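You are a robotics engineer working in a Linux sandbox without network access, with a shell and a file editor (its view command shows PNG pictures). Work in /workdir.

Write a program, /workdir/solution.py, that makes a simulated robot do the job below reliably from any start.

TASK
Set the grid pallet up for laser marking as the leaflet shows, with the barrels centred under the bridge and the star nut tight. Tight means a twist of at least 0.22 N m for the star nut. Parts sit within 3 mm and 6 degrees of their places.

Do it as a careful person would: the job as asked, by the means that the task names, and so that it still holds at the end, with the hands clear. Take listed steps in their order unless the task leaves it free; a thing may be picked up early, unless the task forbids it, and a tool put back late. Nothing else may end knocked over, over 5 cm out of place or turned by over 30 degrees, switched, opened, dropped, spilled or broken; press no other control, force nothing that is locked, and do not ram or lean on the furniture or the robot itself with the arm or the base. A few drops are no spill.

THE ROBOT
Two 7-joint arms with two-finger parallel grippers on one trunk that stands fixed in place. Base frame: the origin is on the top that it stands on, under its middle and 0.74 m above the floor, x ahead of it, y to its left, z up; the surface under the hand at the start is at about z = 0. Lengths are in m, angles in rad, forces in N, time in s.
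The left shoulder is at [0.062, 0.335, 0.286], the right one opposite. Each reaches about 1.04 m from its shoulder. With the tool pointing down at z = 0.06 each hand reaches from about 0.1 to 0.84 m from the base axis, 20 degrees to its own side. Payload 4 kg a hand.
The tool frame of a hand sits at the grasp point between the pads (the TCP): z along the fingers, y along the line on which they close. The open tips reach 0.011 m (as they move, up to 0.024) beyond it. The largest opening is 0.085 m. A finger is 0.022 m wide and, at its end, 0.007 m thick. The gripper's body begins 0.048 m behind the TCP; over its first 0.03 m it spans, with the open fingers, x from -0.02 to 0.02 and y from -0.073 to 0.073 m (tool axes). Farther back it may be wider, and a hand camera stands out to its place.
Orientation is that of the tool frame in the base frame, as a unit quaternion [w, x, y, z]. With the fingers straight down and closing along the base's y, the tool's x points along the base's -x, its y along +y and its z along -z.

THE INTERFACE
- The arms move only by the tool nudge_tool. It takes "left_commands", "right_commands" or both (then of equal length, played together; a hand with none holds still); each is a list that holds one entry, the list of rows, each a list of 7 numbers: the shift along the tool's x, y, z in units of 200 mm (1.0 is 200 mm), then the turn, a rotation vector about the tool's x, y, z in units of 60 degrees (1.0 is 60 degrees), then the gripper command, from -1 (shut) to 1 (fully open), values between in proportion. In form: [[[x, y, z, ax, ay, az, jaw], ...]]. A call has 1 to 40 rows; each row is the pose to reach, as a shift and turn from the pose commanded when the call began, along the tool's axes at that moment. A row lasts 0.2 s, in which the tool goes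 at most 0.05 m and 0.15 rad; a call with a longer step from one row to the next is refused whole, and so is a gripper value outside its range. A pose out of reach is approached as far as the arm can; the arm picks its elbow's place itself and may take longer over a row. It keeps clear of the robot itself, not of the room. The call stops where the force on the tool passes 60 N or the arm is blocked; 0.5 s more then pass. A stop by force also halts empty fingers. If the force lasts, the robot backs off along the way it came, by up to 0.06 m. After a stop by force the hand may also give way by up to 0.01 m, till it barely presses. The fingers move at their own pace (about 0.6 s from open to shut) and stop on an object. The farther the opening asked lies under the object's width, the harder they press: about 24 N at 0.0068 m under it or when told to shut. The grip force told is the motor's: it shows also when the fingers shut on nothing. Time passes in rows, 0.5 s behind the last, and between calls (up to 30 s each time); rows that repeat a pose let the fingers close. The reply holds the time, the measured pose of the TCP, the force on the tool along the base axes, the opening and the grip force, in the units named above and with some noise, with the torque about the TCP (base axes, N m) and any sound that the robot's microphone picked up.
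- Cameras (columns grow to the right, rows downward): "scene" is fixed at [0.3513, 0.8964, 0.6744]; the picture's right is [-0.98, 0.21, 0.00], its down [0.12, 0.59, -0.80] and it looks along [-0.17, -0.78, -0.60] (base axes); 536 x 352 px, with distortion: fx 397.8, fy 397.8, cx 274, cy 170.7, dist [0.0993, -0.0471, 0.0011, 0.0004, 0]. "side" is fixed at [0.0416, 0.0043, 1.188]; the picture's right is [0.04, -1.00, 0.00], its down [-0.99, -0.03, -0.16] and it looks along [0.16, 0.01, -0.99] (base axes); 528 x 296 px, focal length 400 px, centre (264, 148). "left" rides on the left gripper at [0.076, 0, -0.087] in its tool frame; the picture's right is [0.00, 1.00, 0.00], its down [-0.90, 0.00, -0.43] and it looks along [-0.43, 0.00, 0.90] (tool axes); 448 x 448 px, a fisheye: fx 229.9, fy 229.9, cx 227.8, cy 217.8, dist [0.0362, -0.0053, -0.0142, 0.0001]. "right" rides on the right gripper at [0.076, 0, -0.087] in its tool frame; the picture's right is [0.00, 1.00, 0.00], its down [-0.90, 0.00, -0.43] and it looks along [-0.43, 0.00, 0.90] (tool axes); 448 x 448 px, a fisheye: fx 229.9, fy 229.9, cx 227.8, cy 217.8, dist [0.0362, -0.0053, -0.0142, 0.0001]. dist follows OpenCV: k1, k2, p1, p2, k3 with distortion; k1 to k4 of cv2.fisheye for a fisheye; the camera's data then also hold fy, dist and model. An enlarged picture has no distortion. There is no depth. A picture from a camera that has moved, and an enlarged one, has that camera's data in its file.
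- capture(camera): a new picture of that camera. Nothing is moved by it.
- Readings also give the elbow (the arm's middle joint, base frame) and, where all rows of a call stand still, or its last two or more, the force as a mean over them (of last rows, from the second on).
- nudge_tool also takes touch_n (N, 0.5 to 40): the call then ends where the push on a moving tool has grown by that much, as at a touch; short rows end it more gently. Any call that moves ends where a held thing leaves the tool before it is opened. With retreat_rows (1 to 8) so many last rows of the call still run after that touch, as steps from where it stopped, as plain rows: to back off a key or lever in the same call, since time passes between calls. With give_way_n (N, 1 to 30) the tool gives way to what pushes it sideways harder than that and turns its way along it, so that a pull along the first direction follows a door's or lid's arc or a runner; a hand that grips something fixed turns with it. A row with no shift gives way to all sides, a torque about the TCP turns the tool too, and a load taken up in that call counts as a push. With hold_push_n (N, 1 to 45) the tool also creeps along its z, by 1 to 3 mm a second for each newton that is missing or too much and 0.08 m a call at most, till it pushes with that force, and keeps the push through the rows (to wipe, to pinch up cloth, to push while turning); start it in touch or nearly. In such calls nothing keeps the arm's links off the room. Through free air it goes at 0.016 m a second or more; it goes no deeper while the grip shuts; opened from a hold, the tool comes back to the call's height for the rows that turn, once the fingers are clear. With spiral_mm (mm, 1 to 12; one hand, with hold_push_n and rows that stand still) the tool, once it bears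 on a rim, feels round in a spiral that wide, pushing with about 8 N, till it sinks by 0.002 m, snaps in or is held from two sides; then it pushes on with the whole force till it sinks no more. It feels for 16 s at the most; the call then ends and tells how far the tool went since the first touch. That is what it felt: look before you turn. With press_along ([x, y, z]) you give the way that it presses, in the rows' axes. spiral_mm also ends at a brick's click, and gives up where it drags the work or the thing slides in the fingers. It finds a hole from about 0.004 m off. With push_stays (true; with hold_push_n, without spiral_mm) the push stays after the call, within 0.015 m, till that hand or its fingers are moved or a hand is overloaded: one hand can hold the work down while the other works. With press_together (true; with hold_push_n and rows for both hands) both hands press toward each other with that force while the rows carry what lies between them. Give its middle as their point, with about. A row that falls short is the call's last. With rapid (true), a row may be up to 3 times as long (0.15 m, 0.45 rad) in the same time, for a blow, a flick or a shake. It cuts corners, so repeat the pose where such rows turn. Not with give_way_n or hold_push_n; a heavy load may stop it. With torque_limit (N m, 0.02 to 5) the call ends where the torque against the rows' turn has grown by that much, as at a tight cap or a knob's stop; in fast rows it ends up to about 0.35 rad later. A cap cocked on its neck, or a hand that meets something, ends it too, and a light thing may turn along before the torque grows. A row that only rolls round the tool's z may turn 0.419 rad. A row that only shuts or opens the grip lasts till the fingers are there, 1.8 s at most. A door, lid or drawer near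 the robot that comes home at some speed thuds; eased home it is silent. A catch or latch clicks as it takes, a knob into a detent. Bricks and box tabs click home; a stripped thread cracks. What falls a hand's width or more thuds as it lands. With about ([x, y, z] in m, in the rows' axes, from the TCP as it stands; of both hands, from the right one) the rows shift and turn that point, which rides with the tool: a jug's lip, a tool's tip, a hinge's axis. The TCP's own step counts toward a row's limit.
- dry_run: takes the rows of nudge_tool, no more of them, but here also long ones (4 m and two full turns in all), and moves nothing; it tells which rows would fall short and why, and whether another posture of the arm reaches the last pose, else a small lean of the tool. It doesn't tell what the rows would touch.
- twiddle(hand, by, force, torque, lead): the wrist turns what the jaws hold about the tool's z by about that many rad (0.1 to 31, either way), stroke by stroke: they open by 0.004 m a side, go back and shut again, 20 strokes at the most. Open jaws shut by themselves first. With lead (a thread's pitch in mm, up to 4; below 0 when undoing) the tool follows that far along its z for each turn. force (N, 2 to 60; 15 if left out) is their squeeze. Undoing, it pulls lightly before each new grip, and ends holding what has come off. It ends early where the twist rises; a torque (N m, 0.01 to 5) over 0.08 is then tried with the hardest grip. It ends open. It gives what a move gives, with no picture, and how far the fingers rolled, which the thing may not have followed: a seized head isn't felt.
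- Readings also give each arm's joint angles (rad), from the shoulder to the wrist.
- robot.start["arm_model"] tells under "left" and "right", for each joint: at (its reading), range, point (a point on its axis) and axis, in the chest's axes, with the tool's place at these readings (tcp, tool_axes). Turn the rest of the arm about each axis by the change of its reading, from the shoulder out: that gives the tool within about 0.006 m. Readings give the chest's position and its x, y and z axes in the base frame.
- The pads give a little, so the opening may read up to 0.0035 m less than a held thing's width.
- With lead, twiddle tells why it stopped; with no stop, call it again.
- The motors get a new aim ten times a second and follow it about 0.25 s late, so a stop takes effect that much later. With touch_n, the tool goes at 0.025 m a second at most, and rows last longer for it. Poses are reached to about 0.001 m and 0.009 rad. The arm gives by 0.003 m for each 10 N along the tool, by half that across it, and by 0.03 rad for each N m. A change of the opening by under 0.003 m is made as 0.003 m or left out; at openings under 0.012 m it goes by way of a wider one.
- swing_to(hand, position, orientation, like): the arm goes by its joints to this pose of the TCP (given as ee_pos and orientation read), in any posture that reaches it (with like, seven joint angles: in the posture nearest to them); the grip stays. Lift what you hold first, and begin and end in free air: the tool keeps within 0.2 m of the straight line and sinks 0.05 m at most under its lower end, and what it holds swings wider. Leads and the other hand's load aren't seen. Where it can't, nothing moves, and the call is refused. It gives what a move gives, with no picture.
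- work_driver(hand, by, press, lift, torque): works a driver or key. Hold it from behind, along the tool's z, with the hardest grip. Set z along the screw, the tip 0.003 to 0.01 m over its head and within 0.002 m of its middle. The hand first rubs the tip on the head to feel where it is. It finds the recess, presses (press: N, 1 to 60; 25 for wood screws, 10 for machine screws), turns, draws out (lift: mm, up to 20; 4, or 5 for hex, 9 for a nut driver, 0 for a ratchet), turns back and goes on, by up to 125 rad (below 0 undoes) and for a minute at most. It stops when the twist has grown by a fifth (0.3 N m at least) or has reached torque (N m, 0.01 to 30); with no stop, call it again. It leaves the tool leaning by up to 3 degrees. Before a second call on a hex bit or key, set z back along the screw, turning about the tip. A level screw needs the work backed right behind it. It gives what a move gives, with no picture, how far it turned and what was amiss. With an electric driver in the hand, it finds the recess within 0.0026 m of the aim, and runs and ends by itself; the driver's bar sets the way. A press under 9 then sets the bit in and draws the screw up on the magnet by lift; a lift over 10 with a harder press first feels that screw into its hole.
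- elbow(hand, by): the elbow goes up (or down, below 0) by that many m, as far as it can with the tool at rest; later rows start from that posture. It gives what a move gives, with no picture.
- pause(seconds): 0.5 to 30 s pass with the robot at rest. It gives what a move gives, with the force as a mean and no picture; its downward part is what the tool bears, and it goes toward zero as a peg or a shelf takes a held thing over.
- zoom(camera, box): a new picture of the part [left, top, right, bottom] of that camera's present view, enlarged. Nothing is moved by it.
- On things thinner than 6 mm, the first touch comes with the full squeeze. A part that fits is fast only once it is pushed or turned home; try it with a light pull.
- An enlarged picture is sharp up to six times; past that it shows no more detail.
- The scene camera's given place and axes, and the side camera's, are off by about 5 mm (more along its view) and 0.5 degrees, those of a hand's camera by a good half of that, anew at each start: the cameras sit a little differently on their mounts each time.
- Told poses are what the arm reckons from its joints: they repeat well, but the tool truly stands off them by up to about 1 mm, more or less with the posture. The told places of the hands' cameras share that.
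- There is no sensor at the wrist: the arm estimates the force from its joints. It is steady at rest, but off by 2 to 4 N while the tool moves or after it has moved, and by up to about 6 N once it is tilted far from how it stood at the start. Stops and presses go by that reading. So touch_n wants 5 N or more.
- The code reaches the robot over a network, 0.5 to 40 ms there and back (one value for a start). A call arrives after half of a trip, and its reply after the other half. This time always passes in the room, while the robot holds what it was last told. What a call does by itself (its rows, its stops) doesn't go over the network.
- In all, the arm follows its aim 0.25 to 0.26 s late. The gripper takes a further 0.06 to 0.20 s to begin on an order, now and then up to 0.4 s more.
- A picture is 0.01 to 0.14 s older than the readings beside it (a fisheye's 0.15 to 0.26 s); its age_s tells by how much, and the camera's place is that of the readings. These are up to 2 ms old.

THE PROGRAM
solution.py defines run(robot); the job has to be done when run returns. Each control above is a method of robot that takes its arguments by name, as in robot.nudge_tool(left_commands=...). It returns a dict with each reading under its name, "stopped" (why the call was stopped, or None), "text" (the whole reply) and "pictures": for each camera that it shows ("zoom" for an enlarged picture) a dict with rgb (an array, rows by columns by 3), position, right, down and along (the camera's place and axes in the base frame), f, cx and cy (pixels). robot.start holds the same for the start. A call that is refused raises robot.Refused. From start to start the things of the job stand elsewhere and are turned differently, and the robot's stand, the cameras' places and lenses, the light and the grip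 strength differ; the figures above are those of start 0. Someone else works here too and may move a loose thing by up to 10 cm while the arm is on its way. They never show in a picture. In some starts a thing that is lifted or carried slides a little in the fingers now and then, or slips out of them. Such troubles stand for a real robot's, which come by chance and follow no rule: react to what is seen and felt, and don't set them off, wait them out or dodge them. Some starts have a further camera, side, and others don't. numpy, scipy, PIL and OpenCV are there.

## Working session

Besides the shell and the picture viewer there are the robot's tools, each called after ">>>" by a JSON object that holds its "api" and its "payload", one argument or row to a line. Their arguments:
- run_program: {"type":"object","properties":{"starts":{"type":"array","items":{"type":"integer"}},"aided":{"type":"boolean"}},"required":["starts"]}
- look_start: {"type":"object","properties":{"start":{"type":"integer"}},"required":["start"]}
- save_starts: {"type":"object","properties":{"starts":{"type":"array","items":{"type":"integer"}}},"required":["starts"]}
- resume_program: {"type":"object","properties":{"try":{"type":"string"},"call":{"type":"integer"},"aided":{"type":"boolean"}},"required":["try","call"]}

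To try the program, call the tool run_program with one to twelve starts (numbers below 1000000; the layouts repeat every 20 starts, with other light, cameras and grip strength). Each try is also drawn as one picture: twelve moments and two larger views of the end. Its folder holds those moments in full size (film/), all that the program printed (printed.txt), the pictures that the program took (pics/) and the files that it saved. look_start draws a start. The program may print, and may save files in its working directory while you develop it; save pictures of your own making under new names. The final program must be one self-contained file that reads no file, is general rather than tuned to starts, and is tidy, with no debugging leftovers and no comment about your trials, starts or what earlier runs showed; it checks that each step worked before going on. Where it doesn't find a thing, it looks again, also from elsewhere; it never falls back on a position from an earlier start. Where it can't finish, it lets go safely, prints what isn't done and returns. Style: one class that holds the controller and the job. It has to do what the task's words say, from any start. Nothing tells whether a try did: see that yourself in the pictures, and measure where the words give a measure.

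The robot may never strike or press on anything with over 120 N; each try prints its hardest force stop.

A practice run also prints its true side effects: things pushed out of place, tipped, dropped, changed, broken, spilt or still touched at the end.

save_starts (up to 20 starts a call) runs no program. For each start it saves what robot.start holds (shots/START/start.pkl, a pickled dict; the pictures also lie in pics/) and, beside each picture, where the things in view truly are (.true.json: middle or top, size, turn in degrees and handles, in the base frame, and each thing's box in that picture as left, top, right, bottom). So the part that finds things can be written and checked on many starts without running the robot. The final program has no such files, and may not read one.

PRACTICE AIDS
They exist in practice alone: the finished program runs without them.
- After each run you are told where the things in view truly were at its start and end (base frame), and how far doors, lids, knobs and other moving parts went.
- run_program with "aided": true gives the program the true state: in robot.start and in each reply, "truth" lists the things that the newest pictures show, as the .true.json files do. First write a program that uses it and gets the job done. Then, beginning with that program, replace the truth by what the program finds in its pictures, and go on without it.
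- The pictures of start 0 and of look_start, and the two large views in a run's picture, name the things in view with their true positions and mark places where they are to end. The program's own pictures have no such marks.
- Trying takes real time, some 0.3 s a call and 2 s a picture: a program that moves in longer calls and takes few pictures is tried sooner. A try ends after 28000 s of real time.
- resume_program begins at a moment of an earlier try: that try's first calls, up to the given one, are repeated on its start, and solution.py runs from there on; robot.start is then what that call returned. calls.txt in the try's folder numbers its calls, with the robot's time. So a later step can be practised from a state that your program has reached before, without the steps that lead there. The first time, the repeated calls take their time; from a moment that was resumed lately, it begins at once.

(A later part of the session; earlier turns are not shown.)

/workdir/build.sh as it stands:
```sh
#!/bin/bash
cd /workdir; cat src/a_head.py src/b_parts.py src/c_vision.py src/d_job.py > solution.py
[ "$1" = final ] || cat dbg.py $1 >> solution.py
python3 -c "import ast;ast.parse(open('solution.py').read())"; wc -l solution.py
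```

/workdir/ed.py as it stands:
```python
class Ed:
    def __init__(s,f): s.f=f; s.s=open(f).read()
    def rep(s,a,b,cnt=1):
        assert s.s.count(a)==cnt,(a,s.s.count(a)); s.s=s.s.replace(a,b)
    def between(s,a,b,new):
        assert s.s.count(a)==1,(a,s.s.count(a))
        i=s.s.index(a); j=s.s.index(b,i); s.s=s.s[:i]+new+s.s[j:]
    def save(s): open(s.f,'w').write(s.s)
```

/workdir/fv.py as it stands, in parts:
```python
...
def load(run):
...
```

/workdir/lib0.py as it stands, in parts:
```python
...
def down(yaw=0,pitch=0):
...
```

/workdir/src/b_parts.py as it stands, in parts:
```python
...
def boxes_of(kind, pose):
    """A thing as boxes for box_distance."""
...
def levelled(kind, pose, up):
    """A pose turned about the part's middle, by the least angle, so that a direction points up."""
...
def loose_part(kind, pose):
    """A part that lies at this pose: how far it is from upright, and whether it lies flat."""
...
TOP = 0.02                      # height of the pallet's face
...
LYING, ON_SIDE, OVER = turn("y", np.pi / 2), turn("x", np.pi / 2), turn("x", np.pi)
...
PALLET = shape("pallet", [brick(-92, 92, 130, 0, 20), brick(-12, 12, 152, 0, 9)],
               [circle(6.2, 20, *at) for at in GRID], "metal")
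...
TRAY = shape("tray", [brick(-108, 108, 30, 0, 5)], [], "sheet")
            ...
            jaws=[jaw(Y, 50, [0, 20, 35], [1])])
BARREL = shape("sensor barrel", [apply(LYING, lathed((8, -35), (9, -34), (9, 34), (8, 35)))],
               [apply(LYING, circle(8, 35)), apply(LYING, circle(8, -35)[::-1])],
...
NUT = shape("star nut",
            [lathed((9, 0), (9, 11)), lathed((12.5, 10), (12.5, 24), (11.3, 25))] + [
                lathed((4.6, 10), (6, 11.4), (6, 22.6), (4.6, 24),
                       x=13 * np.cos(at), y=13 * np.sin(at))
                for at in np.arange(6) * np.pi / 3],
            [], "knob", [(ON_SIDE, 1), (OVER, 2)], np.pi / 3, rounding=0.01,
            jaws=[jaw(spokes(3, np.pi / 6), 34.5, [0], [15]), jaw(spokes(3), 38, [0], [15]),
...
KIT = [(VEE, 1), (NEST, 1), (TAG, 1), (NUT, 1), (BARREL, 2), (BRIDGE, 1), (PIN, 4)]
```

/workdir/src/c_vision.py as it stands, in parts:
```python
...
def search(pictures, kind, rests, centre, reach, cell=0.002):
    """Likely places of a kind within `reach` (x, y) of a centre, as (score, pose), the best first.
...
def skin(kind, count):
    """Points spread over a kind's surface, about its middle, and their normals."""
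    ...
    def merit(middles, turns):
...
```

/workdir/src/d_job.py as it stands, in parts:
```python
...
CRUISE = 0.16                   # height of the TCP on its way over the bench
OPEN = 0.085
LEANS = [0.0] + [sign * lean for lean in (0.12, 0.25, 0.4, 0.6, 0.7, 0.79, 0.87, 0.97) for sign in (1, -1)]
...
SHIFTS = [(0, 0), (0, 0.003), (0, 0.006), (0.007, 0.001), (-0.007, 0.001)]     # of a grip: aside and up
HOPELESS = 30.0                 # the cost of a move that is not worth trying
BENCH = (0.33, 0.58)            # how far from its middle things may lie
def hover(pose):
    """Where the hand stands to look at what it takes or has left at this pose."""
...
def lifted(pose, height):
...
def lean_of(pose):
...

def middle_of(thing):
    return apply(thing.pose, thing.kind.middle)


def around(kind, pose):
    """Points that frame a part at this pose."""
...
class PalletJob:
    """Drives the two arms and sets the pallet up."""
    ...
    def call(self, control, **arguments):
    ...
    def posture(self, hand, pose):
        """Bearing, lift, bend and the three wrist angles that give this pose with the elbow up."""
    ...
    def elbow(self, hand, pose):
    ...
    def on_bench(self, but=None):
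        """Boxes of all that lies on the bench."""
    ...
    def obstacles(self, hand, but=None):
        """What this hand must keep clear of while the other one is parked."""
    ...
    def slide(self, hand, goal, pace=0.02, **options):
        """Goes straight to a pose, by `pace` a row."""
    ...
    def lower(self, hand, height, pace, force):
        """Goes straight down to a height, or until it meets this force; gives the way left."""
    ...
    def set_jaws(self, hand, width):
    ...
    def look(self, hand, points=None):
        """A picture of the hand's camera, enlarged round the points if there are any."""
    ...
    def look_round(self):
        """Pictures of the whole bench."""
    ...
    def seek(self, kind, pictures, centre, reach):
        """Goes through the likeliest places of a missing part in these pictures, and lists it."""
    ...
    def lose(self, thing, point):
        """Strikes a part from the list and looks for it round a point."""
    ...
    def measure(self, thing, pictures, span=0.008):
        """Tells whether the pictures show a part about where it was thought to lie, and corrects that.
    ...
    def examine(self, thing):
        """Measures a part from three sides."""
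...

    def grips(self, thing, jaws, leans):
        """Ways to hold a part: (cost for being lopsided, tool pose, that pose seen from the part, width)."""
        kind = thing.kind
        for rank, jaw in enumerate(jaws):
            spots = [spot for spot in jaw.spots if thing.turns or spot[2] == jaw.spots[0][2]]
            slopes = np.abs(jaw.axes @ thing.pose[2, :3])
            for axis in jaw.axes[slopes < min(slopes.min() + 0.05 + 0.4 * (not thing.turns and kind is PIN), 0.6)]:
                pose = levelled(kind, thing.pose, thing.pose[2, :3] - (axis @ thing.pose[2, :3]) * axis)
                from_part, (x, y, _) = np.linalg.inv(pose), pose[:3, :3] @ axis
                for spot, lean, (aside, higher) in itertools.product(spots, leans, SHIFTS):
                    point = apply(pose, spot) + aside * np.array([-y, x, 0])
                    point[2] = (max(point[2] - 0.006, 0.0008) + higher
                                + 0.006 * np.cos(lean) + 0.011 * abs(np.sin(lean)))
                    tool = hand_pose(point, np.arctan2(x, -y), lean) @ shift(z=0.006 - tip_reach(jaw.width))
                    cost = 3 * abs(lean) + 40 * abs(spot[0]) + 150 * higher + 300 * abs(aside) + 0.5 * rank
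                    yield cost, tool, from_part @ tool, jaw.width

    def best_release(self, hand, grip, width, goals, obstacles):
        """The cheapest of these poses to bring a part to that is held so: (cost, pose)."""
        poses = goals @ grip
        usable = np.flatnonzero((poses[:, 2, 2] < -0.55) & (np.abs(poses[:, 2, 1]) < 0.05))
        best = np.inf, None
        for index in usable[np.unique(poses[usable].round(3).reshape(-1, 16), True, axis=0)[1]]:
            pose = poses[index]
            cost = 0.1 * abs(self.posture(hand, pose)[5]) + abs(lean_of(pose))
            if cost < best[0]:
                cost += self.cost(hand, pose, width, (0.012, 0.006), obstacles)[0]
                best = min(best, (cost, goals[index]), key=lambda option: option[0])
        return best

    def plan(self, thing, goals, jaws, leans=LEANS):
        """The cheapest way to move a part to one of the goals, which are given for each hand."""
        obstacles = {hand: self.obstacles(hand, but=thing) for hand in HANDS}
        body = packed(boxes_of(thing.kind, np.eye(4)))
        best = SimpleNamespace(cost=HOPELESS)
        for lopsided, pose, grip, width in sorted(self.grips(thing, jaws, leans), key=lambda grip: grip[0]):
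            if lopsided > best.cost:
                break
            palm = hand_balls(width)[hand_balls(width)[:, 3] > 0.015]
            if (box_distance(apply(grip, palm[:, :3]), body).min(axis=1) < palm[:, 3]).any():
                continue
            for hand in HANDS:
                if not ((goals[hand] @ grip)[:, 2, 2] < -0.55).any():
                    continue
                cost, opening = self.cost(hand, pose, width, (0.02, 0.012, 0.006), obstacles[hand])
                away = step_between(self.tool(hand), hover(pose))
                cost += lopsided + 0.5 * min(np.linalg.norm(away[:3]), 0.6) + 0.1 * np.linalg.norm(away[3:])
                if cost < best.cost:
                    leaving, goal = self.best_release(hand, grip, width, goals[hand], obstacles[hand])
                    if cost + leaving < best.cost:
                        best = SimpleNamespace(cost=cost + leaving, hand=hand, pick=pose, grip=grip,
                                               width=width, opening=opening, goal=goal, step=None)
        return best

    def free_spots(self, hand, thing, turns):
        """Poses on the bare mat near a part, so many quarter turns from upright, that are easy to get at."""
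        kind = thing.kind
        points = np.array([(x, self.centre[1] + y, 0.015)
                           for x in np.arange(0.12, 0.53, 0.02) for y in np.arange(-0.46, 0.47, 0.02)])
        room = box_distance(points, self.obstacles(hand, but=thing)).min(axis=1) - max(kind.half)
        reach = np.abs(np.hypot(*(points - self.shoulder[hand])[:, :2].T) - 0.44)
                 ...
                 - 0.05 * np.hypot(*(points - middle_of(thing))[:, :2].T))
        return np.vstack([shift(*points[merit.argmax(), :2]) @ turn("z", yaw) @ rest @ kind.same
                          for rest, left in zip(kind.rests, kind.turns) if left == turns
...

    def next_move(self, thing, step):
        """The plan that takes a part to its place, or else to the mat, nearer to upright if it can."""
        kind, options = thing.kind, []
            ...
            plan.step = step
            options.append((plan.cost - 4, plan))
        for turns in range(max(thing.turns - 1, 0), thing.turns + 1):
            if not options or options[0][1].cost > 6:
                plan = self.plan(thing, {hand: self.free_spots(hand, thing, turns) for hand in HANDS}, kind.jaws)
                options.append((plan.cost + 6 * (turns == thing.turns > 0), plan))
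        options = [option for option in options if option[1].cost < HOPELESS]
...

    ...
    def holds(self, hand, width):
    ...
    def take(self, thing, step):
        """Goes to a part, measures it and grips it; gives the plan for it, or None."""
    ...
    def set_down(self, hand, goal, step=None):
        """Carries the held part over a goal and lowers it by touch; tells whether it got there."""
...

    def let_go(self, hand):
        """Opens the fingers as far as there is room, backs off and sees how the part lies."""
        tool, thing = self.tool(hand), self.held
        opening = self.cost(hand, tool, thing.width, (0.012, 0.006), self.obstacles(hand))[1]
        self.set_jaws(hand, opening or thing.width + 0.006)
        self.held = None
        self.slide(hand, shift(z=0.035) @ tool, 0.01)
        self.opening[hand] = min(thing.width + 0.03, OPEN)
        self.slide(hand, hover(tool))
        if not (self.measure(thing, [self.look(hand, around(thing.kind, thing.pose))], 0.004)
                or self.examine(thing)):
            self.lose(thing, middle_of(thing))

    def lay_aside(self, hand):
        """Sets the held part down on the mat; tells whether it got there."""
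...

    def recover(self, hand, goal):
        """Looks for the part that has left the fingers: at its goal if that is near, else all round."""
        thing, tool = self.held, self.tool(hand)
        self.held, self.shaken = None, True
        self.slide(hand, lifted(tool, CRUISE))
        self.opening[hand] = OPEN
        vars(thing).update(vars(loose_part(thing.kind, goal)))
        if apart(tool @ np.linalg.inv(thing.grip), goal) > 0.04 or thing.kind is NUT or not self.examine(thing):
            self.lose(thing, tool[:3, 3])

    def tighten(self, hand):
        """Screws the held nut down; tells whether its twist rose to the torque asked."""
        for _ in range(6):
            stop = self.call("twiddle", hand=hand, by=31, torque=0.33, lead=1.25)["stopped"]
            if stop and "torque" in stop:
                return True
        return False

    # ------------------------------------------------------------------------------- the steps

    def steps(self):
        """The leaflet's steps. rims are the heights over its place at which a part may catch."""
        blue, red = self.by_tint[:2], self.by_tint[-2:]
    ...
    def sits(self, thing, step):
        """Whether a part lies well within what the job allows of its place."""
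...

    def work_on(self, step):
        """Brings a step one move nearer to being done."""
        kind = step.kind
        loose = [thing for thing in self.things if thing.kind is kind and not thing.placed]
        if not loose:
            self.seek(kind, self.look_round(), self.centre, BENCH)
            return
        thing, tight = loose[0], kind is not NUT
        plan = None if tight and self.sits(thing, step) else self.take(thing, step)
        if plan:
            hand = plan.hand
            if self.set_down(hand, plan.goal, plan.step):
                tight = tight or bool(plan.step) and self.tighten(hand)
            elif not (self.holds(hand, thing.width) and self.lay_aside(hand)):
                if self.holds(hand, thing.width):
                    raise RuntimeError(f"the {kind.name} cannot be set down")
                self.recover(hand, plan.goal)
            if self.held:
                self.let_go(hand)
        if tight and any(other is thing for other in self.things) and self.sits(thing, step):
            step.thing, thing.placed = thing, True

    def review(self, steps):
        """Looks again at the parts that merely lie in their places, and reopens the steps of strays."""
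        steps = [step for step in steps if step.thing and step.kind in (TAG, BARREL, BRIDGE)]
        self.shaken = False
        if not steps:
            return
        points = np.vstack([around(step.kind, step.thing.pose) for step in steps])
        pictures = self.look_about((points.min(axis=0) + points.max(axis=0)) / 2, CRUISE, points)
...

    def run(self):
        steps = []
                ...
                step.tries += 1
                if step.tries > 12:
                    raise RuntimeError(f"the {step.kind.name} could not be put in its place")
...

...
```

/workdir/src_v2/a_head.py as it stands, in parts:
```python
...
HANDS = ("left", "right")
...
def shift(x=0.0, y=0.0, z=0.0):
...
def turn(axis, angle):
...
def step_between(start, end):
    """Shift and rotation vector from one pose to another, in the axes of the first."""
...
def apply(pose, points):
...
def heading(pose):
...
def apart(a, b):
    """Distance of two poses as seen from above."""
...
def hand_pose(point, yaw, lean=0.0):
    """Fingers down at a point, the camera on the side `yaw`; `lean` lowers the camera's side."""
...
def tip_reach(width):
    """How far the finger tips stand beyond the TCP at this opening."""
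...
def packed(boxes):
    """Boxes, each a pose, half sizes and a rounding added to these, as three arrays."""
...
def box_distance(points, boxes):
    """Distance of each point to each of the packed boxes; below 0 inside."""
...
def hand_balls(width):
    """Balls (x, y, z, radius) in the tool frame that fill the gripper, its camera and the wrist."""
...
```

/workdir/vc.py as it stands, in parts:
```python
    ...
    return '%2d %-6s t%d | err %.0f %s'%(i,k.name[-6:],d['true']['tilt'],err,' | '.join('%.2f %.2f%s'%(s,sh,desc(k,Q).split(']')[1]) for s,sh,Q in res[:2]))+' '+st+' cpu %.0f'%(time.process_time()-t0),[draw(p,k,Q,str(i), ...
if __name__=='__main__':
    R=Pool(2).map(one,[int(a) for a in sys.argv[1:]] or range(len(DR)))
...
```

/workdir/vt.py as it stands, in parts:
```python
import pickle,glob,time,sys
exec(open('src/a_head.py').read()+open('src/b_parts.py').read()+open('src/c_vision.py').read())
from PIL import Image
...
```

```bash
cd /workdir && python3 - <<'E'
from ed import Ed
d=Ed('src/d_job.py')
d.between('    def grips(self','    def best_release(','''    def grips(self, thing, jaws, leans):
        """Ways to hold a part: (cost for being lopsided, tool pose, that pose seen from the part, width)."""
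        up = thing.pose[2, :3]
        for rank, jaw in enumerate(jaws):
            spots = [spot for spot in jaw.spots if thing.turns or spot[2] == jaw.spots[0][2]]
            for axis in jaw.axes[np.abs(jaw.axes @ up) < (0.1 if thing.flat else 0.72)]:
                pose = levelled(thing.kind, thing.pose, up - (axis @ up) * axis)
                from_part, (x, y, _) = np.linalg.inv(pose), pose[:3, :3] @ axis
                for spot, lean, (aside, higher) in itertools.product(spots, leans, SHIFTS):
                    point = apply(pose, spot) + aside * np.array([-y, x, 0])
                    point[2] = (max(point[2] - 0.006, 0.0008) + higher
                                + 0.006 * np.cos(lean) + 0.011 * abs(np.sin(lean)))
                    tool = hand_pose(point, np.arctan2(x, -y), lean) @ shift(z=0.006 - tip_reach(jaw.width))
                    cost = (3 * abs(lean) + 40 * abs(spot[0]) + 150 * higher + 300 * abs(aside)
                            + 6 * abs(axis @ up) + 0.5 * rank)
                    yield cost, tool, from_part @ tool, jaw.width

''')
d.rep("options.append((plan.cost - 4, plan))","options.append((plan.cost - 4 * step.tries, plan))")
d.between('    def let_go(self','    def lay_aside(','''    def let_go(self, hand):
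        """Opens the fingers as far as there is room and backs off to look."""
        tool, thing = self.tool(hand), self.held
        opening = self.cost(hand, tool, thing.width, (0.012, 0.006), self.obstacles(hand))[1]
        self.set_jaws(hand, opening or thing.width + 0.006)
        self.held = None
        self.slide(hand, shift(z=0.035) @ tool, 0.01)
        self.opening[hand] = min(thing.width + 0.03, OPEN)
        self.slide(hand, hover(tool))

''')
d.between('    def recover(self','    # ------------------------------------------------------------------------------- the steps','''    def recover(self, hand, goal):
        """Looks for the part that has left the fingers: at its goal if that is near, else all round."""
        thing, tool = self.held, self.tool(hand)
        self.held, self.shaken = None, True
        self.slide(hand, lifted(tool, CRUISE))
        self.opening[hand] = OPEN
        vars(thing).update(vars(loose_part(thing.kind, goal)))
        point = middle_of(thing)
        if (thing.kind is NUT or apart(tool, goal @ thing.grip) > 0.04 or not self.examine(thing)
                or np.linalg.norm(middle_of(thing) - point) > 0.002):
            self.lose(thing, tool[:3, 3])

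    def tighten(self, hand):
        """Screws the held nut down until its twist rises to the torque asked, and lets go of it."""
        tight = any("torque" in (self.call("twiddle", hand=hand, by=31, torque=0.33, lead=1.25)["stopped"] or "")
                    for _ in range(5))
        high = (self.tool(hand) @ np.linalg.inv(self.held.grip))[2, 3] - self.held.pose[2, 3]
        self.let_go(hand)
        if not tight or high > 0.004:
            raise RuntimeError("the star nut could not be screwed down tight")

''')
d.between('    def work_on(self','    def review(','''    def work_on(self, step):
        """Brings a step one move nearer to being done."""
        kind = step.kind
        loose = [thing for thing in self.things if thing.kind is kind and not thing.placed]
        if not loose:
            self.seek(kind, self.look_round(), self.centre, BENCH)
            return
        thing = loose[0]
        if kind is not NUT and self.sits(thing, step):
            step.thing, thing.placed = thing, True
            return
        plan = self.take(thing, step)
        if plan is None:
            return
        hand, there = plan.hand, self.set_down(plan.hand, plan.goal, plan.step)
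        if there and plan.step and kind is NUT:
            self.tighten(hand)
            step.thing = thing
        elif there or self.holds(hand, thing.width) and self.lay_aside(hand):
            self.let_go(hand)
            if not (self.measure(thing, [self.look(hand, around(kind, thing.pose))], 0.004)
                    or self.examine(thing)):
                self.lose(thing, middle_of(thing))
        elif self.holds(hand, thing.width):
            raise RuntimeError(f"the {kind.name} cannot be set down")
        else:
            self.recover(hand, plan.goal)

''')
d.rep("step.tries > 12","step.tries > 14")
d.save()
E
cat > dbg.py <<'E'

# ===== dev only
import pickle as _pk, time as _tm, sys as _sys
np.set_printoptions(precision=1,suppress=True,linewidth=200)
_J=[None]; _FITS=[]; _TRUTH={}; _SEEK=[]; _Q=[0]
_F=open('log.txt','w')
def _log(*a): print('%6.1f'%_J[0].readings['clock'],*a,file=_F,flush=True)
def _yaw(P): return np.degrees(heading(P))
def _desc(k,P): return '%s yaw %.1f tilt %.1f'%(apply(P,k.middle)*1e3,_yaw(P),np.degrees(np.arccos(np.clip(P[2,2],-1,1))))
def _true(k,P,tr):
    tr=[t for t in tr or [] if t['name']==k.name]
    if not tr: return ''
    t=min(tr,key=lambda t:np.linalg.norm(apply(P,k.middle)-t['centre']))
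    return '| true %s yaw %s tilt %s'%(np.array(t['centre'])*1e3,t['yaw'],t['tilt'])
def _pk1(p): return dict(data=p.data,pose=p.pose,gain=_J[0].gain[p.hand],blinds=p.blinds,hand=p.hand)
_fit0=fit
def fit(pictures,kind,guess,frame,span,trust):
    P,sh=_fit0(pictures,kind,guess,frame,span,trust)
    if _Q[0]: return P,sh
    st=step_between(frame,P@np.linalg.inv(guess)@frame)*1e3
    _log('   fit#%d'%len(_FITS),kind.name[-6:],'x%d'%len(pictures) if len(pictures)>1 else '','share %.2f'%sh,'step',st,'' if kind is PALLET else _desc(kind,P)+_true(kind,P,_TRUTH.get('t')))
    _FITS.append(dict(_pk1(pictures[0]),all=[_pk1(p) for p in pictures],kind=kind.name,guess=guess,frame=frame,span=span,trust=trust,P=P,share=sh,truth=_TRUTH.get('t'),clock=_J[0].readings['clock']))
    return P,sh
_loc0=locate
def locate(pictures,kind,centre,solid):
    _Q[0]=1; P,sh=_loc0(pictures,kind,centre,solid); _Q[0]=0
    _log('   locate#%d'%len(_FITS),kind.name[-6:],'at',centre*1e3,'share %.2f'%sh,_desc(kind,P)+_true(kind,P,_TRUTH.get('t')))
    _FITS.append(dict(_pk1(pictures[0]),all=[_pk1(p) for p in pictures],kind=kind.name,centre=centre,solid=solid,P=P,share=sh,truth=_TRUTH.get('t'),clock=_J[0].readings['clock']))
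    return P,sh
class _R:
    def __init__(s,r): s.r=r; s.start=r.start; s.Refused=r.Refused
    def __getattr__(s,n):
        def f(**kw):
            r=getattr(s.r,n)(**kw)
            if r.get('truth') and n in('zoom','capture'): _TRUTH['t']=r['truth']['things'] if isinstance(r['truth'],dict) else r['truth']
            o={k:v for k,v in kw.items() if 'commands' not in k and k not in('position','orientation','like')}
            if n=='twiddle' or 'spiral_mm' in kw: h=kw.get('hand') or ('left' if 'left_commands' in kw else 'right'); _log('  ',n,np.array(r[h+'_ee_pos'])*1e3,'F',r[h+'_wrist_force'],'w %.1f'%(r[h+'_width']*1e3),(r['stopped'] or '')[:75],[(k[-14:],v) for k,v in r.items() if 'since' in k or 'rolled' in k or 'sound' in k])
            elif n=='nudge_tool' and (r['stopped'] or 'touch_n' in kw or 'sound' in r['text'].lower()):
                h='left' if 'left_commands' in kw else 'right'
                _log('   nudge',o,'->',(r['stopped'] or '').replace('stopped in ','').replace('the force on the tool changed by as much as was asked','TOUCH').split(';')[0],np.array(r[h+'_ee_pos'])*1e3,'F',r[h+'_wrist_force'],'w %.1f'%(r[h+'_width']*1e3),[l for l in r['text'].split('\n') if 'sound' in l.lower()] or '')
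            return r
        return f
def _wrap(name,after,before=None):
    f0=getattr(PalletJob,name)
    def f(s,*a,**k):
        if before: before(s,a)
        t=_tm.process_time(); r=f0(s,*a,**k); after(s,a,k,r,_tm.process_time()-t); return r
    setattr(PalletJob,name,f)
def _parts(s): return ' '.join('%s%s%s'%(x.kind.name.split()[-1][:2],np.int32(middle_of(x)*1e3),'' if not x.turns and x.flat else 'T%d%s'%(x.turns,'' if x.flat else 't')) for x in s.things if not x.placed)
_wrap('next_move',lambda s,a,k,r,t:_log('  plan',a[0].kind.name,'FINAL' if r.step else 'DETOUR %s'%(r.goal[:2,3]*1e3),'cost %.1f'%r.cost,r.hand,'lean %.2f>%.2f'%(lean_of(r.pick),lean_of(r.goal@r.grip)),'w %d open %d'%(r.width*1e3,r.opening*1e3),'grip',r.grip[:3,3]*1e3,'q7 %.1f'%s.posture(r.hand,r.pick)[5],'%.1f'%s.posture(r.hand,r.goal@r.grip)[5],'cpu %.1f'%t))
_wrap('find_bench',lambda s,a,k,r,t:_log('parts',_parts(s)))
def _sk(s,a): _SEEK.append(dict(kind=a[0].name,pics=[_pk1(p) for p in a[1]],centre=a[2],reach=a[3],truth=_TRUTH.get('t'),boxes=s.on_bench(),out=s.keep_out+s.tall,pallet=s.pallet,clock=s.readings['clock'])); _log('SEEK#%d'%(len(_SEEK)-1),a[0].name,'truth',[(np.int32(np.array(t['centre'])*1e3).tolist(),t['yaw'],t['tilt']) for t in _TRUTH.get('t') or [] if t['name']==a[0].name])
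_wrap('seek',lambda s,a,k,r,t:_log('   sought',_parts(s)[:60]),_sk)
_wrap('travel',lambda s,a,k,r,t:(r and np.linalg.norm(s.elbow(a[0],a[1])-s.readings[a[0]+'_elbow'])<0.2) or _log('  TRAVEL',a[0],r,step_between(s.tool(a[0]),a[1])*1e3,'elbow off %.2f'%np.linalg.norm(s.elbow(a[0],a[1])-s.readings[a[0]+'_elbow'])))
_wrap('settle',lambda s,a,k,r,t:_log('   settle',step_between(s.tool(a[0]),a[1])*1e3))
_wrap('lower',lambda s,a,k,r,t:_log('   lower left %.1f'%(r*1e3)))
_wrap('set_jaws',lambda s,a,k,r,t:_log('   jaws %.1f -> %.1f'%(a[1]*1e3,s.readings[a[0]+'_width']*1e3),'N',s.readings[a[0]+'_finger_force']))
_wrap('work_on',lambda s,a,k,r,t:a[0].thing and _log('PUT',a[0].kind.name,'tries',a[0].tries))
_wrap('recover',lambda s,a,k,r,t:0,lambda s,a:_log('SLIP',s.held.kind.name,'tool',s.tool(a[0])[:3,3]*1e3))
_wrap('lose',lambda s,a,k,r,t:0,lambda s,a:_log('LOST',a[0].kind.name,'at',a[1]*1e3))
_wrap('lay_aside',lambda s,a,k,r,t:0,lambda s,a:_log('ASIDE',s.held.kind.name))
_wrap('review',lambda s,a,k,r,t:0,lambda s,a:_log('REVIEW'))
_wrap('tighten',lambda s,a,k,r,t:0,lambda s,a:_log('   seat z %.1f'%((s.held.pose[2,3]+(s.tool(a[0])-s.tool(a[0])@np.linalg.inv(s.held.grip))[2,3])*1e3)))
def _dump(): _pk.dump(_FITS,open('fits.pkl','wb')); _pk.dump(_SEEK,open('seek.pkl','wb'))
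def run(robot):
    j=PalletJob(_R(robot)); _J[0]=j
    try: j.run()
    except Exception:
        import traceback; traceback.print_exc(file=_sys.stdout)
    _dump()
E
./build.sh; cat > tp.py <<'E'
# offline planner test on the saved layouts: python3 tp.py [layouts]
import pickle,glob,time,sys,json
exec(''.join(open('src/%s.py'%f).read() for f in('a_head','b_parts','c_vision','d_job')))
np.set_printoptions(precision=1,suppress=True,linewidth=200)
KS={k.name:k for k,_ in KIT}
def world(n):
    st=pickle.load(open('shots/%d/start.pkl'%n,'rb')); j=PalletJob(SimpleNamespace(start=st)); T=[]
    for f in glob.glob('shots/%d/pics/*.true.json'%n):
        d=json.load(open(f)); d=d['things'] if isinstance(d,dict) else d
        for t in d:
            if not any(u['name']==t['name'] and np.linalg.norm(np.subtract(u['centre'],t['centre']))<.005 for u in T): T.append(t)
    b=max([t for t in T if t['name']=='sensor barrel'],key=lambda t:t['centre'][1])
    pal=shift(b['centre'][0]+.08,b['centre'][1]+.347); j.pallet={h:pal for h in HANDS}; x,y=pal[:2,3]; j.centre=x-.04,y
    j.tall.append((shift(x+.375,y,.5),(.02,1,.5),0.)); j.low=boxes_of(PALLET,pal)+boxes_of(TRAY,shift(x-.08,y-.313)@turn('z',np.pi/2))
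    for t in T:
        if t['name']=='leaflet':
            L=shift(*t['centre'][:2])@turn('z',np.radians((t['yaw']+45)%90-45))@shift(-.0965); j.tall.append((L@turn('y',.5)@shift(z=.15),(0,.21,.15),.003))
        if t['name'] in KS:
            k=KS[t['name']]; j.things.append(loose_part(k,shift(*t['centre'][:2],k.stand)@turn('z',np.radians(t['yaw']))@k.rests[0]))
    j.by_tint=np.array([(-.06,.06,.02),(-.06,-.02,.02),(.02,.02,.02),(.02,-.1,.02)])
    return j,j.steps(),T
def play(j,step,thing,n=6):
    out=''
    for step.tries in range(1,n+1):
        t=time.process_time(); p=j.next_move(thing,step); t=time.process_time()-t
        out+=' %s%s:%.1f'%('' if p.step else 'D',p.hand[0],p.cost)+(' l%.2f>%.2f'%(lean_of(p.pick),lean_of(p.goal@p.grip)) if abs(lean_of(p.pick))>.01 else '')+('(%ds)'%t if t>2 else '')
        vars(thing).update(vars(loose_part(thing.kind,p.goal)))
        if p.step: thing.placed=True; break
    return out
def one(n):
    j,steps,T=world(n); out='%2d'%n
    for s in steps:
        l=[t for t in j.things if t.kind is s.kind and not t.placed]
        out+=' |'+s.kind.name.split()[-1][:2]+(play(j,s,l[0]) if l else ' ?')
    return out
if __name__=='__main__':
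    from multiprocessing import Pool
    for r in Pool(2).imap(one,[int(a) for a in sys.argv[1:]] or range(20)): print(r)
E
python3 -c "
import json;d=json.load(open('shots/0/pics/000_scene.true.json'));d=d['things'] if isinstance(d,dict) else d
for t in d: print({k:v for k,v in t.items() if k in('name','centre','yaw','size')})"; time python3 tp.py
```

```text
1440 solution.py
{'name': 'locating pin', 'centre': [0.221, 0.047, 0.015], 'size': [0.012, 0.012, 0.03], 'yaw': -160.0}
{'name': 'locating pin', 'centre': [0.436, 0.275, 0.015], 'size': [0.012, 0.012, 0.03], 'yaw': 73.0}
{'name': 'locating pin', 'centre': [0.163, 0.281, 0.015], 'size': [0.012, 0.012, 0.03], 'yaw': 158.0}
{'name': 'locating pin', 'centre': [0.208, 0.235, 0.015], 'size': [0.012, 0.012, 0.03], 'yaw': 168.0}
{'name': 'sensor barrel', 'centre': [0.29, -0.347, 0.018], 'size': [0.018, 0.018, 0.07], 'yaw': -90.0}
{'name': 'sensor barrel', 'centre': [0.29, -0.399, 0.018], 'size': [0.018, 0.018, 0.07], 'yaw': -90.0}
{'name': 'plate nest', 'centre': [0.236, 0.137, 0.013], 'size': [0.119, 0.059, 0.026], 'yaw': -140.0}
{'name': 'vee block', 'centre': [0.378, 0.402, 0.014], 'size': [0.148, 0.04, 0.028], 'yaw': -146.0}
{'name': 'blank tag', 'centre': [0.293, -0.259, 0.016], 'size': [0.11, 0.05, 0.003], 'yaw': -87.0}
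{'name': 'clamp bridge', 'centre': [0.457, -0.39, 0.01], 'size': [0.094, 0.02, 0.019], 'yaw': -16.0}
{'name': 'star nut', 'centre': [0.146, -0.192, 0.013], 'size': [0.038, 0.035, 0.025], 'yaw': 39.0}
{'name': 'leaflet', 'centre': [0.608, -0.025, 0.133], 'size': [0.42, 0.193, 0.265], 'yaw': -92.0}
 0 |pi r:0.6 |pi l:0.5 |pi r:1.2 l0.12>0.12 |pi r:0.6 |bl l:1.5 |ne r:1.0 |ta l:1.2 |ba l:2.9 l-0.12>-0.12 |ba l:3.2 l-0.25>-0.25 |br r:0.8 |nu l:0.3
 1 |pi r:0.6 |pi r:0.5 |pi r:0.5 |pi r:0.5 |bl l:1.2 |ne l:0.9 |ta l:1.2 |ba l:2.9 l-0.12>-0.12 |ba l:3.2 l-0.25>-0.25 |br l:0.7 |nu r:0.3
 2 |pi r:0.6 |pi r:1.6 l0.12>0.12 |pi r:1.2 l0.12>0.12 |pi l:1.5 |bl l:1.3 |ne r:0.9 |ta l:1.1 |ba l:3.1 l-0.12>-0.12 |ba r:3.4 l0.25>0.25 |br r:0.9 |nu r:0.7
 3 |pi r:0.5 |pi l:3.0 l0.40>0.40 |pi l:1.1 |pi r:0.6 |bl r:1.1 |ne l:0.9 |ta l:1.3 |ba l:2.8 |ba l:2.8 |br r:0.7 |nu l:0.4
 4 |pi r:0.6 |pi l:0.5 |pi l:0.4 |pi r:0.7 |bl r:1.1 |ne l:1.1 |ta l:1.9 l-0.12>-0.12 |ba r:3.5 |ba r:2.9 l0.12>0.12 |br r:0.8 |nu l:0.3
 5 |pi r:0.5 |pi l:0.4 |pi r:1.4 l-0.12>-0.12 |pi r:0.5 |bl l:1.0 |ne r:0.9 |ta l:1.2 |ba l:2.9 l-0.12>-0.12 |ba l:3.2 l-0.25>-0.25 |br r:2.5 l0.25>0.25 |nu r:0.4
 6 |pi r:2.9 l0.40>0.40 |pi r:0.5 |pi r:0.5 |pi r:0.9 |bl l:1.1 |ne l:2.2 l0.12>0.12 |ta l:1.2 |ba l:2.7 |ba l:2.9 l-0.12>-0.12 |br r:0.6 |nu r:0.6
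 7 |pi r:0.5 |pi r:3.3 l0.60>0.60 |pi r:0.5 |pi r:0.5 |bl l:1.1 |ne l:1.1 |ta l:1.2 |ba l:2.9 l-0.12>-0.12 |ba l:3.3 l-0.25>-0.25 |br r:0.8 |nu l:0.4
 8 |pi l:0.6 |pi r:0.5 |pi l:1.0 |pi r:0.4 |bl l:1.0 |ne l:0.9 |ta l:1.4 |ba l:2.8 |ba l:2.8 |br r:0.8 |nu l:1.3
 9 |pi r:2.8 l0.40>0.40 |pi r:0.5 |pi r:0.5 |pi r:0.5 |bl l:1.3 |ne r:0.8 |ta l:1.2 |ba l:2.9 l-0.12>-0.12 |ba l:3.2 l-0.25>-0.25 |br l:7.8 l0.25>0.25(5s) |nu l:0.3
10 |pi l:0.5 |pi l:0.5 |pi l:0.7 |pi l:0.5 |bl l:1.3 |ne r:1.3 l-0.12>-0.12 |ta l:1.3 |ba l:2.7 |ba l:2.7 |br l:0.7 |nu Dl:1.5 l0.12>0.12 l:0.5
11 |pi l:0.4 |pi l:1.6 l-0.12>-0.12 |pi l:0.4 |pi l:0.6 |bl l:1.2 |ne r:1.7 l-0.12>-0.12 |ta r:2.2 l0.12>0.12 |ba r:2.9 |ba r:2.6 |br r:0.6 |nu r:0.3
12 |pi r:0.6 |pi l:1.6 |pi r:0.8 |pi l:0.4 |bl l:0.9 |ne r:0.9 |ta l:1.8 l-0.12>-0.12 |ba r:3.5(2s) |ba r:2.9 l0.12>0.12 |br r:1.0 |nu Dl:1.9 l-0.25>-0.25 l:0.5
13 |pi r:0.4 |pi r:1.6(2s) |pi r:0.6 |pi r:0.5 |bl l:1.0 |ne l:1.2 |ta l:1.3 |ba l:2.8 |ba l:3.0 l-0.12>-0.12 |br r:0.9 |nu l:0.4
14 |pi r:0.6 |pi l:0.5 |pi l:0.7 |pi r:0.7 |bl l:1.0 |ne r:1.0 |ta l:1.9 l-0.12>-0.12 |ba r:3.5(2s) |ba r:2.8 l0.12>0.12 |br r:3.6 l0.60>0.60 |nu l:0.7
15 |pi r:0.5 |pi r:0.5 |pi r:0.5 |pi l:1.3 |bl l:1.4 |ne l:1.2 |ta l:1.4 |ba l:2.8 |ba l:2.8 |br r:0.9 |nu r:0.4
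16 |pi r:0.5 |pi r:0.9 |pi r:0.5 |pi r:0.5 |bl l:1.1 |ne l:1.0 |ta l:1.2 |ba l:2.7 |ba l:2.9 l-0.12>-0.12 |br r:0.8 |nu r:1.6
17 |pi l:0.5 |pi r:0.5 |pi l:0.8 |pi l:0.5 |bl r:1.0 |ne r:0.8 |ta l:1.2 |ba l:2.9 l-0.12>-0.12 |ba l:3.3 l-0.25>-0.25 |br l:0.7 |nu r:0.3
18 |pi r:0.4 |pi r:1.8 l0.25>0.25 |pi l:1.1 |pi r:1.4 |bl l:1.0 |ne r:0.7 |ta l:1.2 |ba l:2.9 l-0.12>-0.12 |ba l:3.3 l-0.25>-0.25 |br l:2.3 |nu l:0.3
19 |pi r:0.6 |pi r:0.6 |pi r:0.6 |pi r:0.6 |bl l:1.3 |ne l:0.7 |ta l:1.2 |ba l:3.2 l-0.25>-0.25 |ba r:3.1 l0.12>0.12 |br r:0.7 |nu l:0.5
real	1m3.468s
user	2m4.653s
sys	0m0.094s
```

```bash
cd /workdir && cat > tp2.py <<'E'
exec(open('tp.py').read().split("if __name__")[0])
def one(n):
    rng=np.random.default_rng(n); j,steps,T=world(n%20)
    cases=[(i,r) for i,s in enumerate(steps) for r in range(1,len(s.kind.rests))]+[(6,0),(7,0),(8,0),(8,0)]
    i,r=cases[n%len(cases)]
    for s in steps[:i]:
        l=[t for t in j.things if t.kind is s.kind and not t.placed]
        if l: vars(l[0]).update(vars(loose_part(s.kind,j.pallet['left']@s.place))); l[0].placed=True
    s=steps[i]; k=s.kind; l=[t for t in j.things if t.kind is k and not t.placed]
    j.things=[t for t in j.things if not l or t is not l[0]]
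    B=packed(j.on_bench()+j.tall); pts=skin(k,300)[0]+k.middle
    for _ in range(2000):
        xy=rng.uniform((-.2,-.22),(.14,.22)); on=abs(xy[0])<.085 and abs(xy[1])<.12
        P=j.pallet['left']@shift(*xy,TOP*on)@turn('z',rng.uniform(0,7))@k.rests[r]
        if box_distance(apply(P,pts),B).min()>-.0002: break
    thing=loose_part(k,P); j.things.append(thing); out='%3d %s rest %d %s'%(n,k.name[-6:],r,np.int32(xy*1e3))
    try: return out+play(j,s,thing)
    except RuntimeError as e: return out+' '+str(e)
from multiprocessing import Pool
for r in Pool(2).imap(one,range(int(sys.argv[1]),int(sys.argv[2]))): print(r)
E
time python3 tp2.py 0 42
```

```text
  0 ng pin rest 1 [  16 -101] Dl:4.5 l0.70>-0.87 l:0.4
  1 ng pin rest 1 [-25 198] Dl:4.6 l0.70>-0.87 r:0.5
  2 ng pin rest 1 [-111  -88] Dl:5.5 l0.60>-0.97 l:0.5
  3 ng pin rest 1 [-170 -115] Dl:4.0 l0.60>-0.97 l:0.6
  4  block rest 1 [-172   47] Dr:5.8 l0.60>-0.97 r:1.1
  5  block rest 2 [  30 -193] Dl:3.6 l-0.60>0.97 Dl:6.6 l0.60>-0.97 l:1.0
  6  block rest 3 [-72 214] Dl:4.5 l0.79>-0.78 Dl:7.1 l0.97>-0.60 l:1.6
  7 e nest rest 1 [-123  -87] Dl:5.9 l-0.79>0.78 l:0.7
  8 e nest rest 2 [-88 214] Dr:3.6 l-0.60>0.97 Dr:0.8 Dr:0.9 Dr:0.9 Dr:0.9 Dr:0.9
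  9 e nest rest 3 [-198  145] Dr:3.4 l-0.60>0.97 Dr:0.9 Dr:5.8 l-0.79>0.78 r:0.7
 10 barrel rest 1 [ 125 -128] Dr:5.9 l0.60>-0.97(22s) r:2.5(2s)
 11 barrel rest 1 [-156    0] Dl:5.7 l-0.79>0.78(18s) l:2.7
 12 bridge rest 1 [-114  196] Dr:4.4 l0.60>-0.97 r:0.7
 13 bridge rest 2 [ 94 156] Dr:4.9 l-0.60>0.97 Dr:5.4 l0.60>-0.97 r:0.7
 14 bridge rest 3 [ 82 -61] Dl:4.0(3s) Dr:3.4 l-0.60>0.97 Dl:4.1 l-0.79>0.78 l:0.9
 15 ar nut rest 1 [-184   31] Dr:0.8 Dr:0.9 Dr:0.9 Dr:0.9 Dr:0.9 Dr:0.9
 16 ar nut rest 2 [ 97 155] Dl:4.4 l0.60>-0.97 Dl:4.3 l0.60>-0.97 l:0.3
 17 nk tag rest 0 [-194 -108] l:1.3
 18 barrel rest 0 [-171  206] r:2.7
 19 barrel rest 0 [-57 187] r:2.7(2s)
 20 barrel rest 0 [-166  213] r:2.8
 21 ng pin rest 1 [65 46] Dr:4.4 l0.60>-0.97(2s) r:0.5
 22 ng pin rest 1 [ 22 -17] Dl:6.3 l-0.79>0.78(2s) l:0.5
 23 ng pin rest 1 [35 62] Dl:4.5 l-0.70>0.87 r:0.5
 24 ng pin rest 1 [-27  28] Dl:4.6 l0.70>-0.87(2s) l:0.4
 25  block rest 1 [-145 -219] Dr:6.1 l0.60>-0.97 r:1.1
 26  block rest 2 [-118   50] Dr:4.6 l0.60>-0.97 Dr:1.0 Dr:1.0 Dr:1.0 Dr:1.0 Dr:1.0
 27  block rest 3 [-196 -132] Dr:4.2 l0.60>-0.97 Dr:0.8 Dr:1.0 Dr:1.0 Dr:1.0 Dr:1.0
 28 e nest rest 1 [ 89 169] Dr:6.5 l-0.70>0.87 r:0.7
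 29 e nest rest 2 [-182    2] Dl:3.8 l-0.60>0.97 Dl:1.3 Dl:6.6 l-0.79>0.78 l:1.2
 30 e nest rest 3 [60 48] Dr:4.6 l-0.70>0.87 Dr:0.8 Dr:5.7 l-0.79>0.78 r:0.7
 31 barrel rest 1 [ 107 -190] Dr:5.7 l0.70>-0.87(17s) r:2.5
 32 barrel rest 1 [-145   31] Dl:6.1 l-0.87>0.70(25s) l:2.6(2s)
 33 bridge rest 1 [-113   39] Dr:0.4 Dr:5.8 l0.60>-0.97 r:0.6
 34 bridge rest 2 [-198  163] Dl:4.8 l0.60>-0.97 Dl:4.8 l0.79>-0.78 r:0.8
 35 bridge rest 3 [-45 179] Dr:3.3 l-0.70>0.87 Dl:5.6 l0.97>-0.60 l:1.1
 36 ar nut rest 1 [-138  -44] Dl:5.6 l0.79>-0.78 r:0.4
 37 ar nut rest 2 [39 71] Dr:4.4 l0.60>-0.97 Dr:0.8 Dl:5.7 l0.79>-0.78 r:0.3
 38 nk tag rest 0 [ -34 -110] r:5.4 l0.25>0.25(2s)
 39 barrel rest 0 [-148 -119] l:2.6
 40 barrel rest 0 [48 85] l:2.5(2s)
 41 barrel rest 0 [ 81 153] r:2.6
real	1m24.324s
user	2m47.083s
sys	0m0.098s
```

```bash
cd /workdir && python3 - <<'E'
from ed import Ed
d=Ed('src/d_job.py')
d.between('    def best_release(','    def free_spots(','''    def best_release(self, hand, grip, width, goals, obstacles):
        """The cheapest of these poses to bring a part to that is held so: (cost, pose)."""
        best = np.inf, None
        for goal in upright_for(grip, goals):
            pose = goal @ grip
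            cost = 0.1 * abs(self.posture(hand, pose)[5]) + abs(lean_of(pose))
            if cost < best[0]:
                cost += self.cost(hand, pose, width, (0.012, 0.006), obstacles)[0]
                best = min(best, (cost, goal), key=lambda option: option[0])
        return best

    def plan(self, thing, goals, jaws, leans=LEANS):
        """The cheapest way to move a part to one of the goals, which are given for each hand."""
        obstacles = {hand: self.obstacles(hand, but=thing) for hand in HANDS}
        body = packed(boxes_of(thing.kind, np.eye(4)))
        best, limit = SimpleNamespace(cost=HOPELESS), HOPELESS
        for lopsided, pose, grip, width in sorted(self.grips(thing, jaws, leans), key=lambda grip: grip[0]):
            if lopsided > limit:
                break
            palm = np.array([ball for ball in hand_balls(width) if ball[3] > 0.015])
            if (not len(upright_for(grip, goals["left"]))
                    or (box_distance(apply(grip, palm[:, :3]), body).min(axis=1) < palm[:, 3]).any()):
                continue
            for hand in HANDS:
                cost, opening = self.cost(hand, pose, width, (0.02, 0.012, 0.006), obstacles[hand])
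                away = step_between(self.tool(hand), hover(pose))
                cost += lopsided + 0.5 * min(np.linalg.norm(away[:3]), 0.6) + 0.1 * np.linalg.norm(away[3:])
                if cost < best.cost:
                    leaving, goal = self.best_release(hand, grip, width, goals[hand], obstacles[hand])
                    if cost + leaving < best.cost:
                        best = SimpleNamespace(cost=cost + leaving, hand=hand, pick=pose, grip=grip,
                                               width=width, opening=opening, goal=goal, step=None)
                        limit = (lopsided + best.cost) / 2
        return best

''')
d.rep('''def middle_of(''','''def upright_for(grip, goals):
    """The goals, without repeats, at which a hand that holds a part so has its fingers down."""
    poses = goals @ grip
    usable = np.flatnonzero((poses[:, 2, 2] < -0.55) & (np.abs(poses[:, 2, 1]) < 0.05))
    return goals[usable[np.unique(poses[usable, :3, :3].round(2).reshape(-1, 9), True, axis=0)[1]]]


def middle_of(''')
d.save()
E
cat > tp3.py <<'E'
exec(open('tp.py').read().split("if __name__")[0])
def one(a):
    k,r,rad=a; k=KS[k]; j,steps,T=world(1); j.things=[]
    out='%s %d r%.2f:'%(k.name[-6:],r,rad)
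    for yaw in np.arange(0,np.pi,np.pi/8):
        P=shift(*j.shoulder['left'][:2])@turn('z',0.1)@shift(rad)@turn('z',yaw)@k.rests[r]
        th=loose_part(k,P); j.things=[th]
        p=j.plan(th,{h:j.free_spots(h,th,th.turns-1) for h in HANDS},k.jaws); out+=' %.1f%s'%(p.cost,getattr(p,'hand',' ')[0])
    return out
from multiprocessing import Pool
for r in Pool(2).imap(one,[(k,r,rad) for k,r in (('locating pin',1),('vee block',1),('plate nest',1),('clamp bridge',1),('clamp bridge',2),('star nut',1),('star nut',2)) for rad in (.3,.38,.46)]): print(r)
E
time python3 tp3.py
```

```text
ng pin 1 r0.30: 4.7l 3.4r 3.9r 4.2l 3.5r 3.5r 4.7l 4.7l
ng pin 1 r0.38: 3.6r 3.4r 3.8r 3.7l 3.5r 3.7l 4.4l 4.0l
ng pin 1 r0.46: 4.2r 3.4r 3.5l 3.5l 3.5l 3.5l 3.5l 4.0l
 block 1 r0.30: 7.2l 7.1l 6.6l 6.4l 6.4l 7.2l 30.0  30.0 
 block 1 r0.38: 6.3l 6.2l 6.2l 6.0l 5.9l 6.1l 6.6l 30.0 
 block 1 r0.46: 30.0  30.0  5.9l 5.8l 5.7l 5.7l 5.7l 6.0l
e nest 1 r0.30: 7.2l 7.1l 6.7l 6.4l 6.5l 7.2l 30.0  30.0 
e nest 1 r0.38: 6.3l 6.3l 6.2l 6.0l 6.0l 6.1l 6.6l 30.0 
e nest 1 r0.46: 30.0  30.0  5.9l 5.8l 5.7l 5.7l 5.7l 6.0l
bridge 1 r0.30: 4.9l 4.9l 4.8l 4.3l 4.4l 5.0l 30.0  30.0 
bridge 1 r0.38: 4.1l 4.0l 4.0l 3.8l 3.8l 3.9l 4.4l 30.0 
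bridge 1 r0.46: 30.0  30.0  3.7l 3.5l 3.5l 3.5l 3.5l 3.8l
bridge 2 r0.30: 5.0l 3.9r 4.3r 4.3l 3.8r 3.8r 4.5l 5.0l
bridge 2 r0.38: 4.1r 3.9r 4.1l 3.8l 3.8l 3.8l 4.8l 4.4l
bridge 2 r0.46: 4.7r 3.9r 3.9l 3.6l 3.7l 3.7l 3.9l 4.4l
ar nut 1 r0.30: 4.0r 4.0r 5.3l 6.3l 5.4l 5.4l 5.3l 4.9l
ar nut 1 r0.38: 4.0r 4.4r 27.8l 4.5l 4.6l 4.5l 4.5l 4.4l
ar nut 1 r0.46: 30.0  30.0  30.0  30.0  30.0  30.0  4.1l 4.0l
ar nut 2 r0.30: 3.9r 4.0r 4.5r 4.0r 4.0r 3.9r 4.0r 4.1r
ar nut 2 r0.38: 3.9r 4.4l 3.9r 4.0r 4.2r 3.9r 4.1r 3.9r
ar nut 2 r0.46: 3.9r 4.0l 4.0l 4.0l 4.0l 3.9r 4.0l 4.0l
real	0m44.273s
user	1m26.229s
sys	0m0.084s
```

```bash
cd /workdir && python3 - <<'E'
from ed import Ed
d=Ed('src/d_job.py')
d.between('        return np.vstack([shift(*points[merit.argmax()','    def next_move(','''        spot, yaws = points[merit.argmax()], np.arange(0, 6.28, np.pi / 8)
        if turns == thing.turns > 0:        # the hand leans best across the line from its shoulder
            yaws = yaws[np.abs(np.cos(yaws - np.arctan2(*(spot - self.shoulder[hand])[1::-1]))) < 0.4]
        return np.vstack([shift(*spot[:2]) @ turn("z", yaw) @ rest @ kind.same for yaw in yaws
                          for rest, left in zip(kind.rests, kind.turns) if left == turns])

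''')
d.rep("plan.cost + 6 * (turns == thing.turns > 0)","plan.cost + 8 * (turns == thing.turns > 0)")
d.rep("options[0][1].cost > 6:","options[0][0] > 8 * bool(thing.turns) + 2:")
d.save()
b=Ed('src/b_parts.py'); b.rep('[(ON_SIDE, 1), (OVER, 2)], np.pi / 3','[(turn("z", np.pi / 2) @ ON_SIDE, 1), (OVER, 2)], np.pi / 3'); b.save()
E
time python3 tp2.py 0 63 | awk '{n=gsub(/D[lr]:/,"&"); if (n>2 || $0 !~ / [lr]:/ || $0 ~ /[0-9][0-9]s/) print}'
```

```text
  8 e nest rest 2 [-88 214] Dr:3.6 l-0.60>0.97 Dr:0.8 Dl:7.9 l0.97>-0.60 l:1.4
  9 e nest rest 3 [-198  145] Dr:3.4 l-0.60>0.97 Dr:0.9 Dr:5.8 l-0.79>0.78 r:0.7
 10 barrel rest 1 [ 125 -128] Dr:5.9 l0.60>-0.97(25s) r:2.5(2s)
 11 barrel rest 1 [-156    0] Dl:5.7 l-0.79>0.78(23s) l:2.7
 14 bridge rest 3 [ 82 -61] Dl:4.1(3s) Dl:3.2 l-0.60>0.97 Dl:0.3 Dl:3.3 l0.60>-0.97 l:0.6
 26  block rest 2 [-118   50] Dr:4.6 l0.60>-0.97 Dr:1.1 Dr:6.1 l0.60>-0.97 r:1.1
 30 e nest rest 3 [60 48] Dr:4.6 l-0.70>0.87 Dr:0.8 Dr:5.7 l-0.79>0.78 r:0.7
 31 barrel rest 1 [ 107 -190] Dr:5.7 l0.70>-0.87(20s) r:2.5
 32 barrel rest 1 [-145   31] Dl:6.1 l-0.87>0.70(33s) l:2.6(2s)
 36 ar nut rest 1 [-138  -44] Dr:1.0 Dr:1.1 Dr:6.2 l-0.79>0.78 r:0.5
 37 ar nut rest 2 [39 71] Dr:4.4 l0.60>-0.97 Dr:0.9 Dr:4.2 l0.60>-0.97 r:0.3
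 48  block rest 3 [36 67] Dr:3.4 l-0.60>0.97 Dr:1.0 Dr:5.9 l0.70>-0.87 r:1.0
 50 e nest rest 2 [-177   24] Dr:3.5 l-0.60>0.97 Dr:0.8 Dl:7.5 l0.97>-0.60 l:1.4
 51 e nest rest 3 [-124  125] Dr:5.0 l0.60>-0.97 Dl:0.9 Dl:7.4 l0.60>-0.97 l:0.8
 52 barrel rest 1 [-197   22] Dl:6.0 l-0.87>0.70(27s) l:2.6(2s)
 53 barrel rest 1 [-196   96] Dr:5.9 l-0.79>0.78(23s) r:2.7
 58 ar nut rest 2 [-94 167] Dr:5.3 l0.70>-0.87 Dr:0.9 Dr:4.1 l0.60>-0.97 r:0.3
real	2m26.587s
user	4m41.894s
sys	0m0.234s
```

```bash
cd /workdir && ./build.sh && cat > sm.py <<'E'
# summary of runs: python3 sm.py 018 [-v]
import sys,glob,re
for f in sorted(glob.glob('runs/%s*/log.txt'%sys.argv[1]),key=lambda f:int(f.split('start')[1].split('/')[0])):
    L=open(f).read().split('\n'); ev=[]
    for l in L:
        w=l.split()
        if len(w)<2: continue
        if w[1] in('SLIP','LOST','ASIDE','TRAVEL'): ev.append('%s:%s@%d'%(w[1],w[3][:3] if w[1]!='TRAVEL' else w[3],float(w[0])))
        elif w[1]=='plan' and 'DETOUR' in l and not (ev and ev[-1].startswith('DET')): ev.append('DET@%d'%float(w[0]))
        elif w[1]=='nudge_tool': ev.append('SPIRAL@%d'%float(w[0]))
        elif w[1].startswith('locate'): ev.append('loc'+re.search(r'share (\S+)',l)[1][1:])
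        elif w[1].startswith('fit') and float(re.search(r'share (\S+)',l)[1])<0.42: ev.append('low:%s%s%s'%(w[1][3:],w[2][-3:],re.search(r'share (\S+)',l)[1][1:]))
        elif w[1]=='nudge' and "'touch_n': 14" in l: ev.append('PUSH@%d'%float(w[0]))
        elif w[1]=='nudge' and 'touch_n' not in l: ev.append('STOP@%d'%float(w[0]))
    n=sum(l.split()[1:2]==['PUT'] for l in L); pr=open(f.replace('log.txt','printed.txt')).read().strip()
    print(f.split('/')[1],'put',n,'t',L[-2].split()[0],' '.join(ev),pr[-300:])
E
```

```text
1447 solution.py
```

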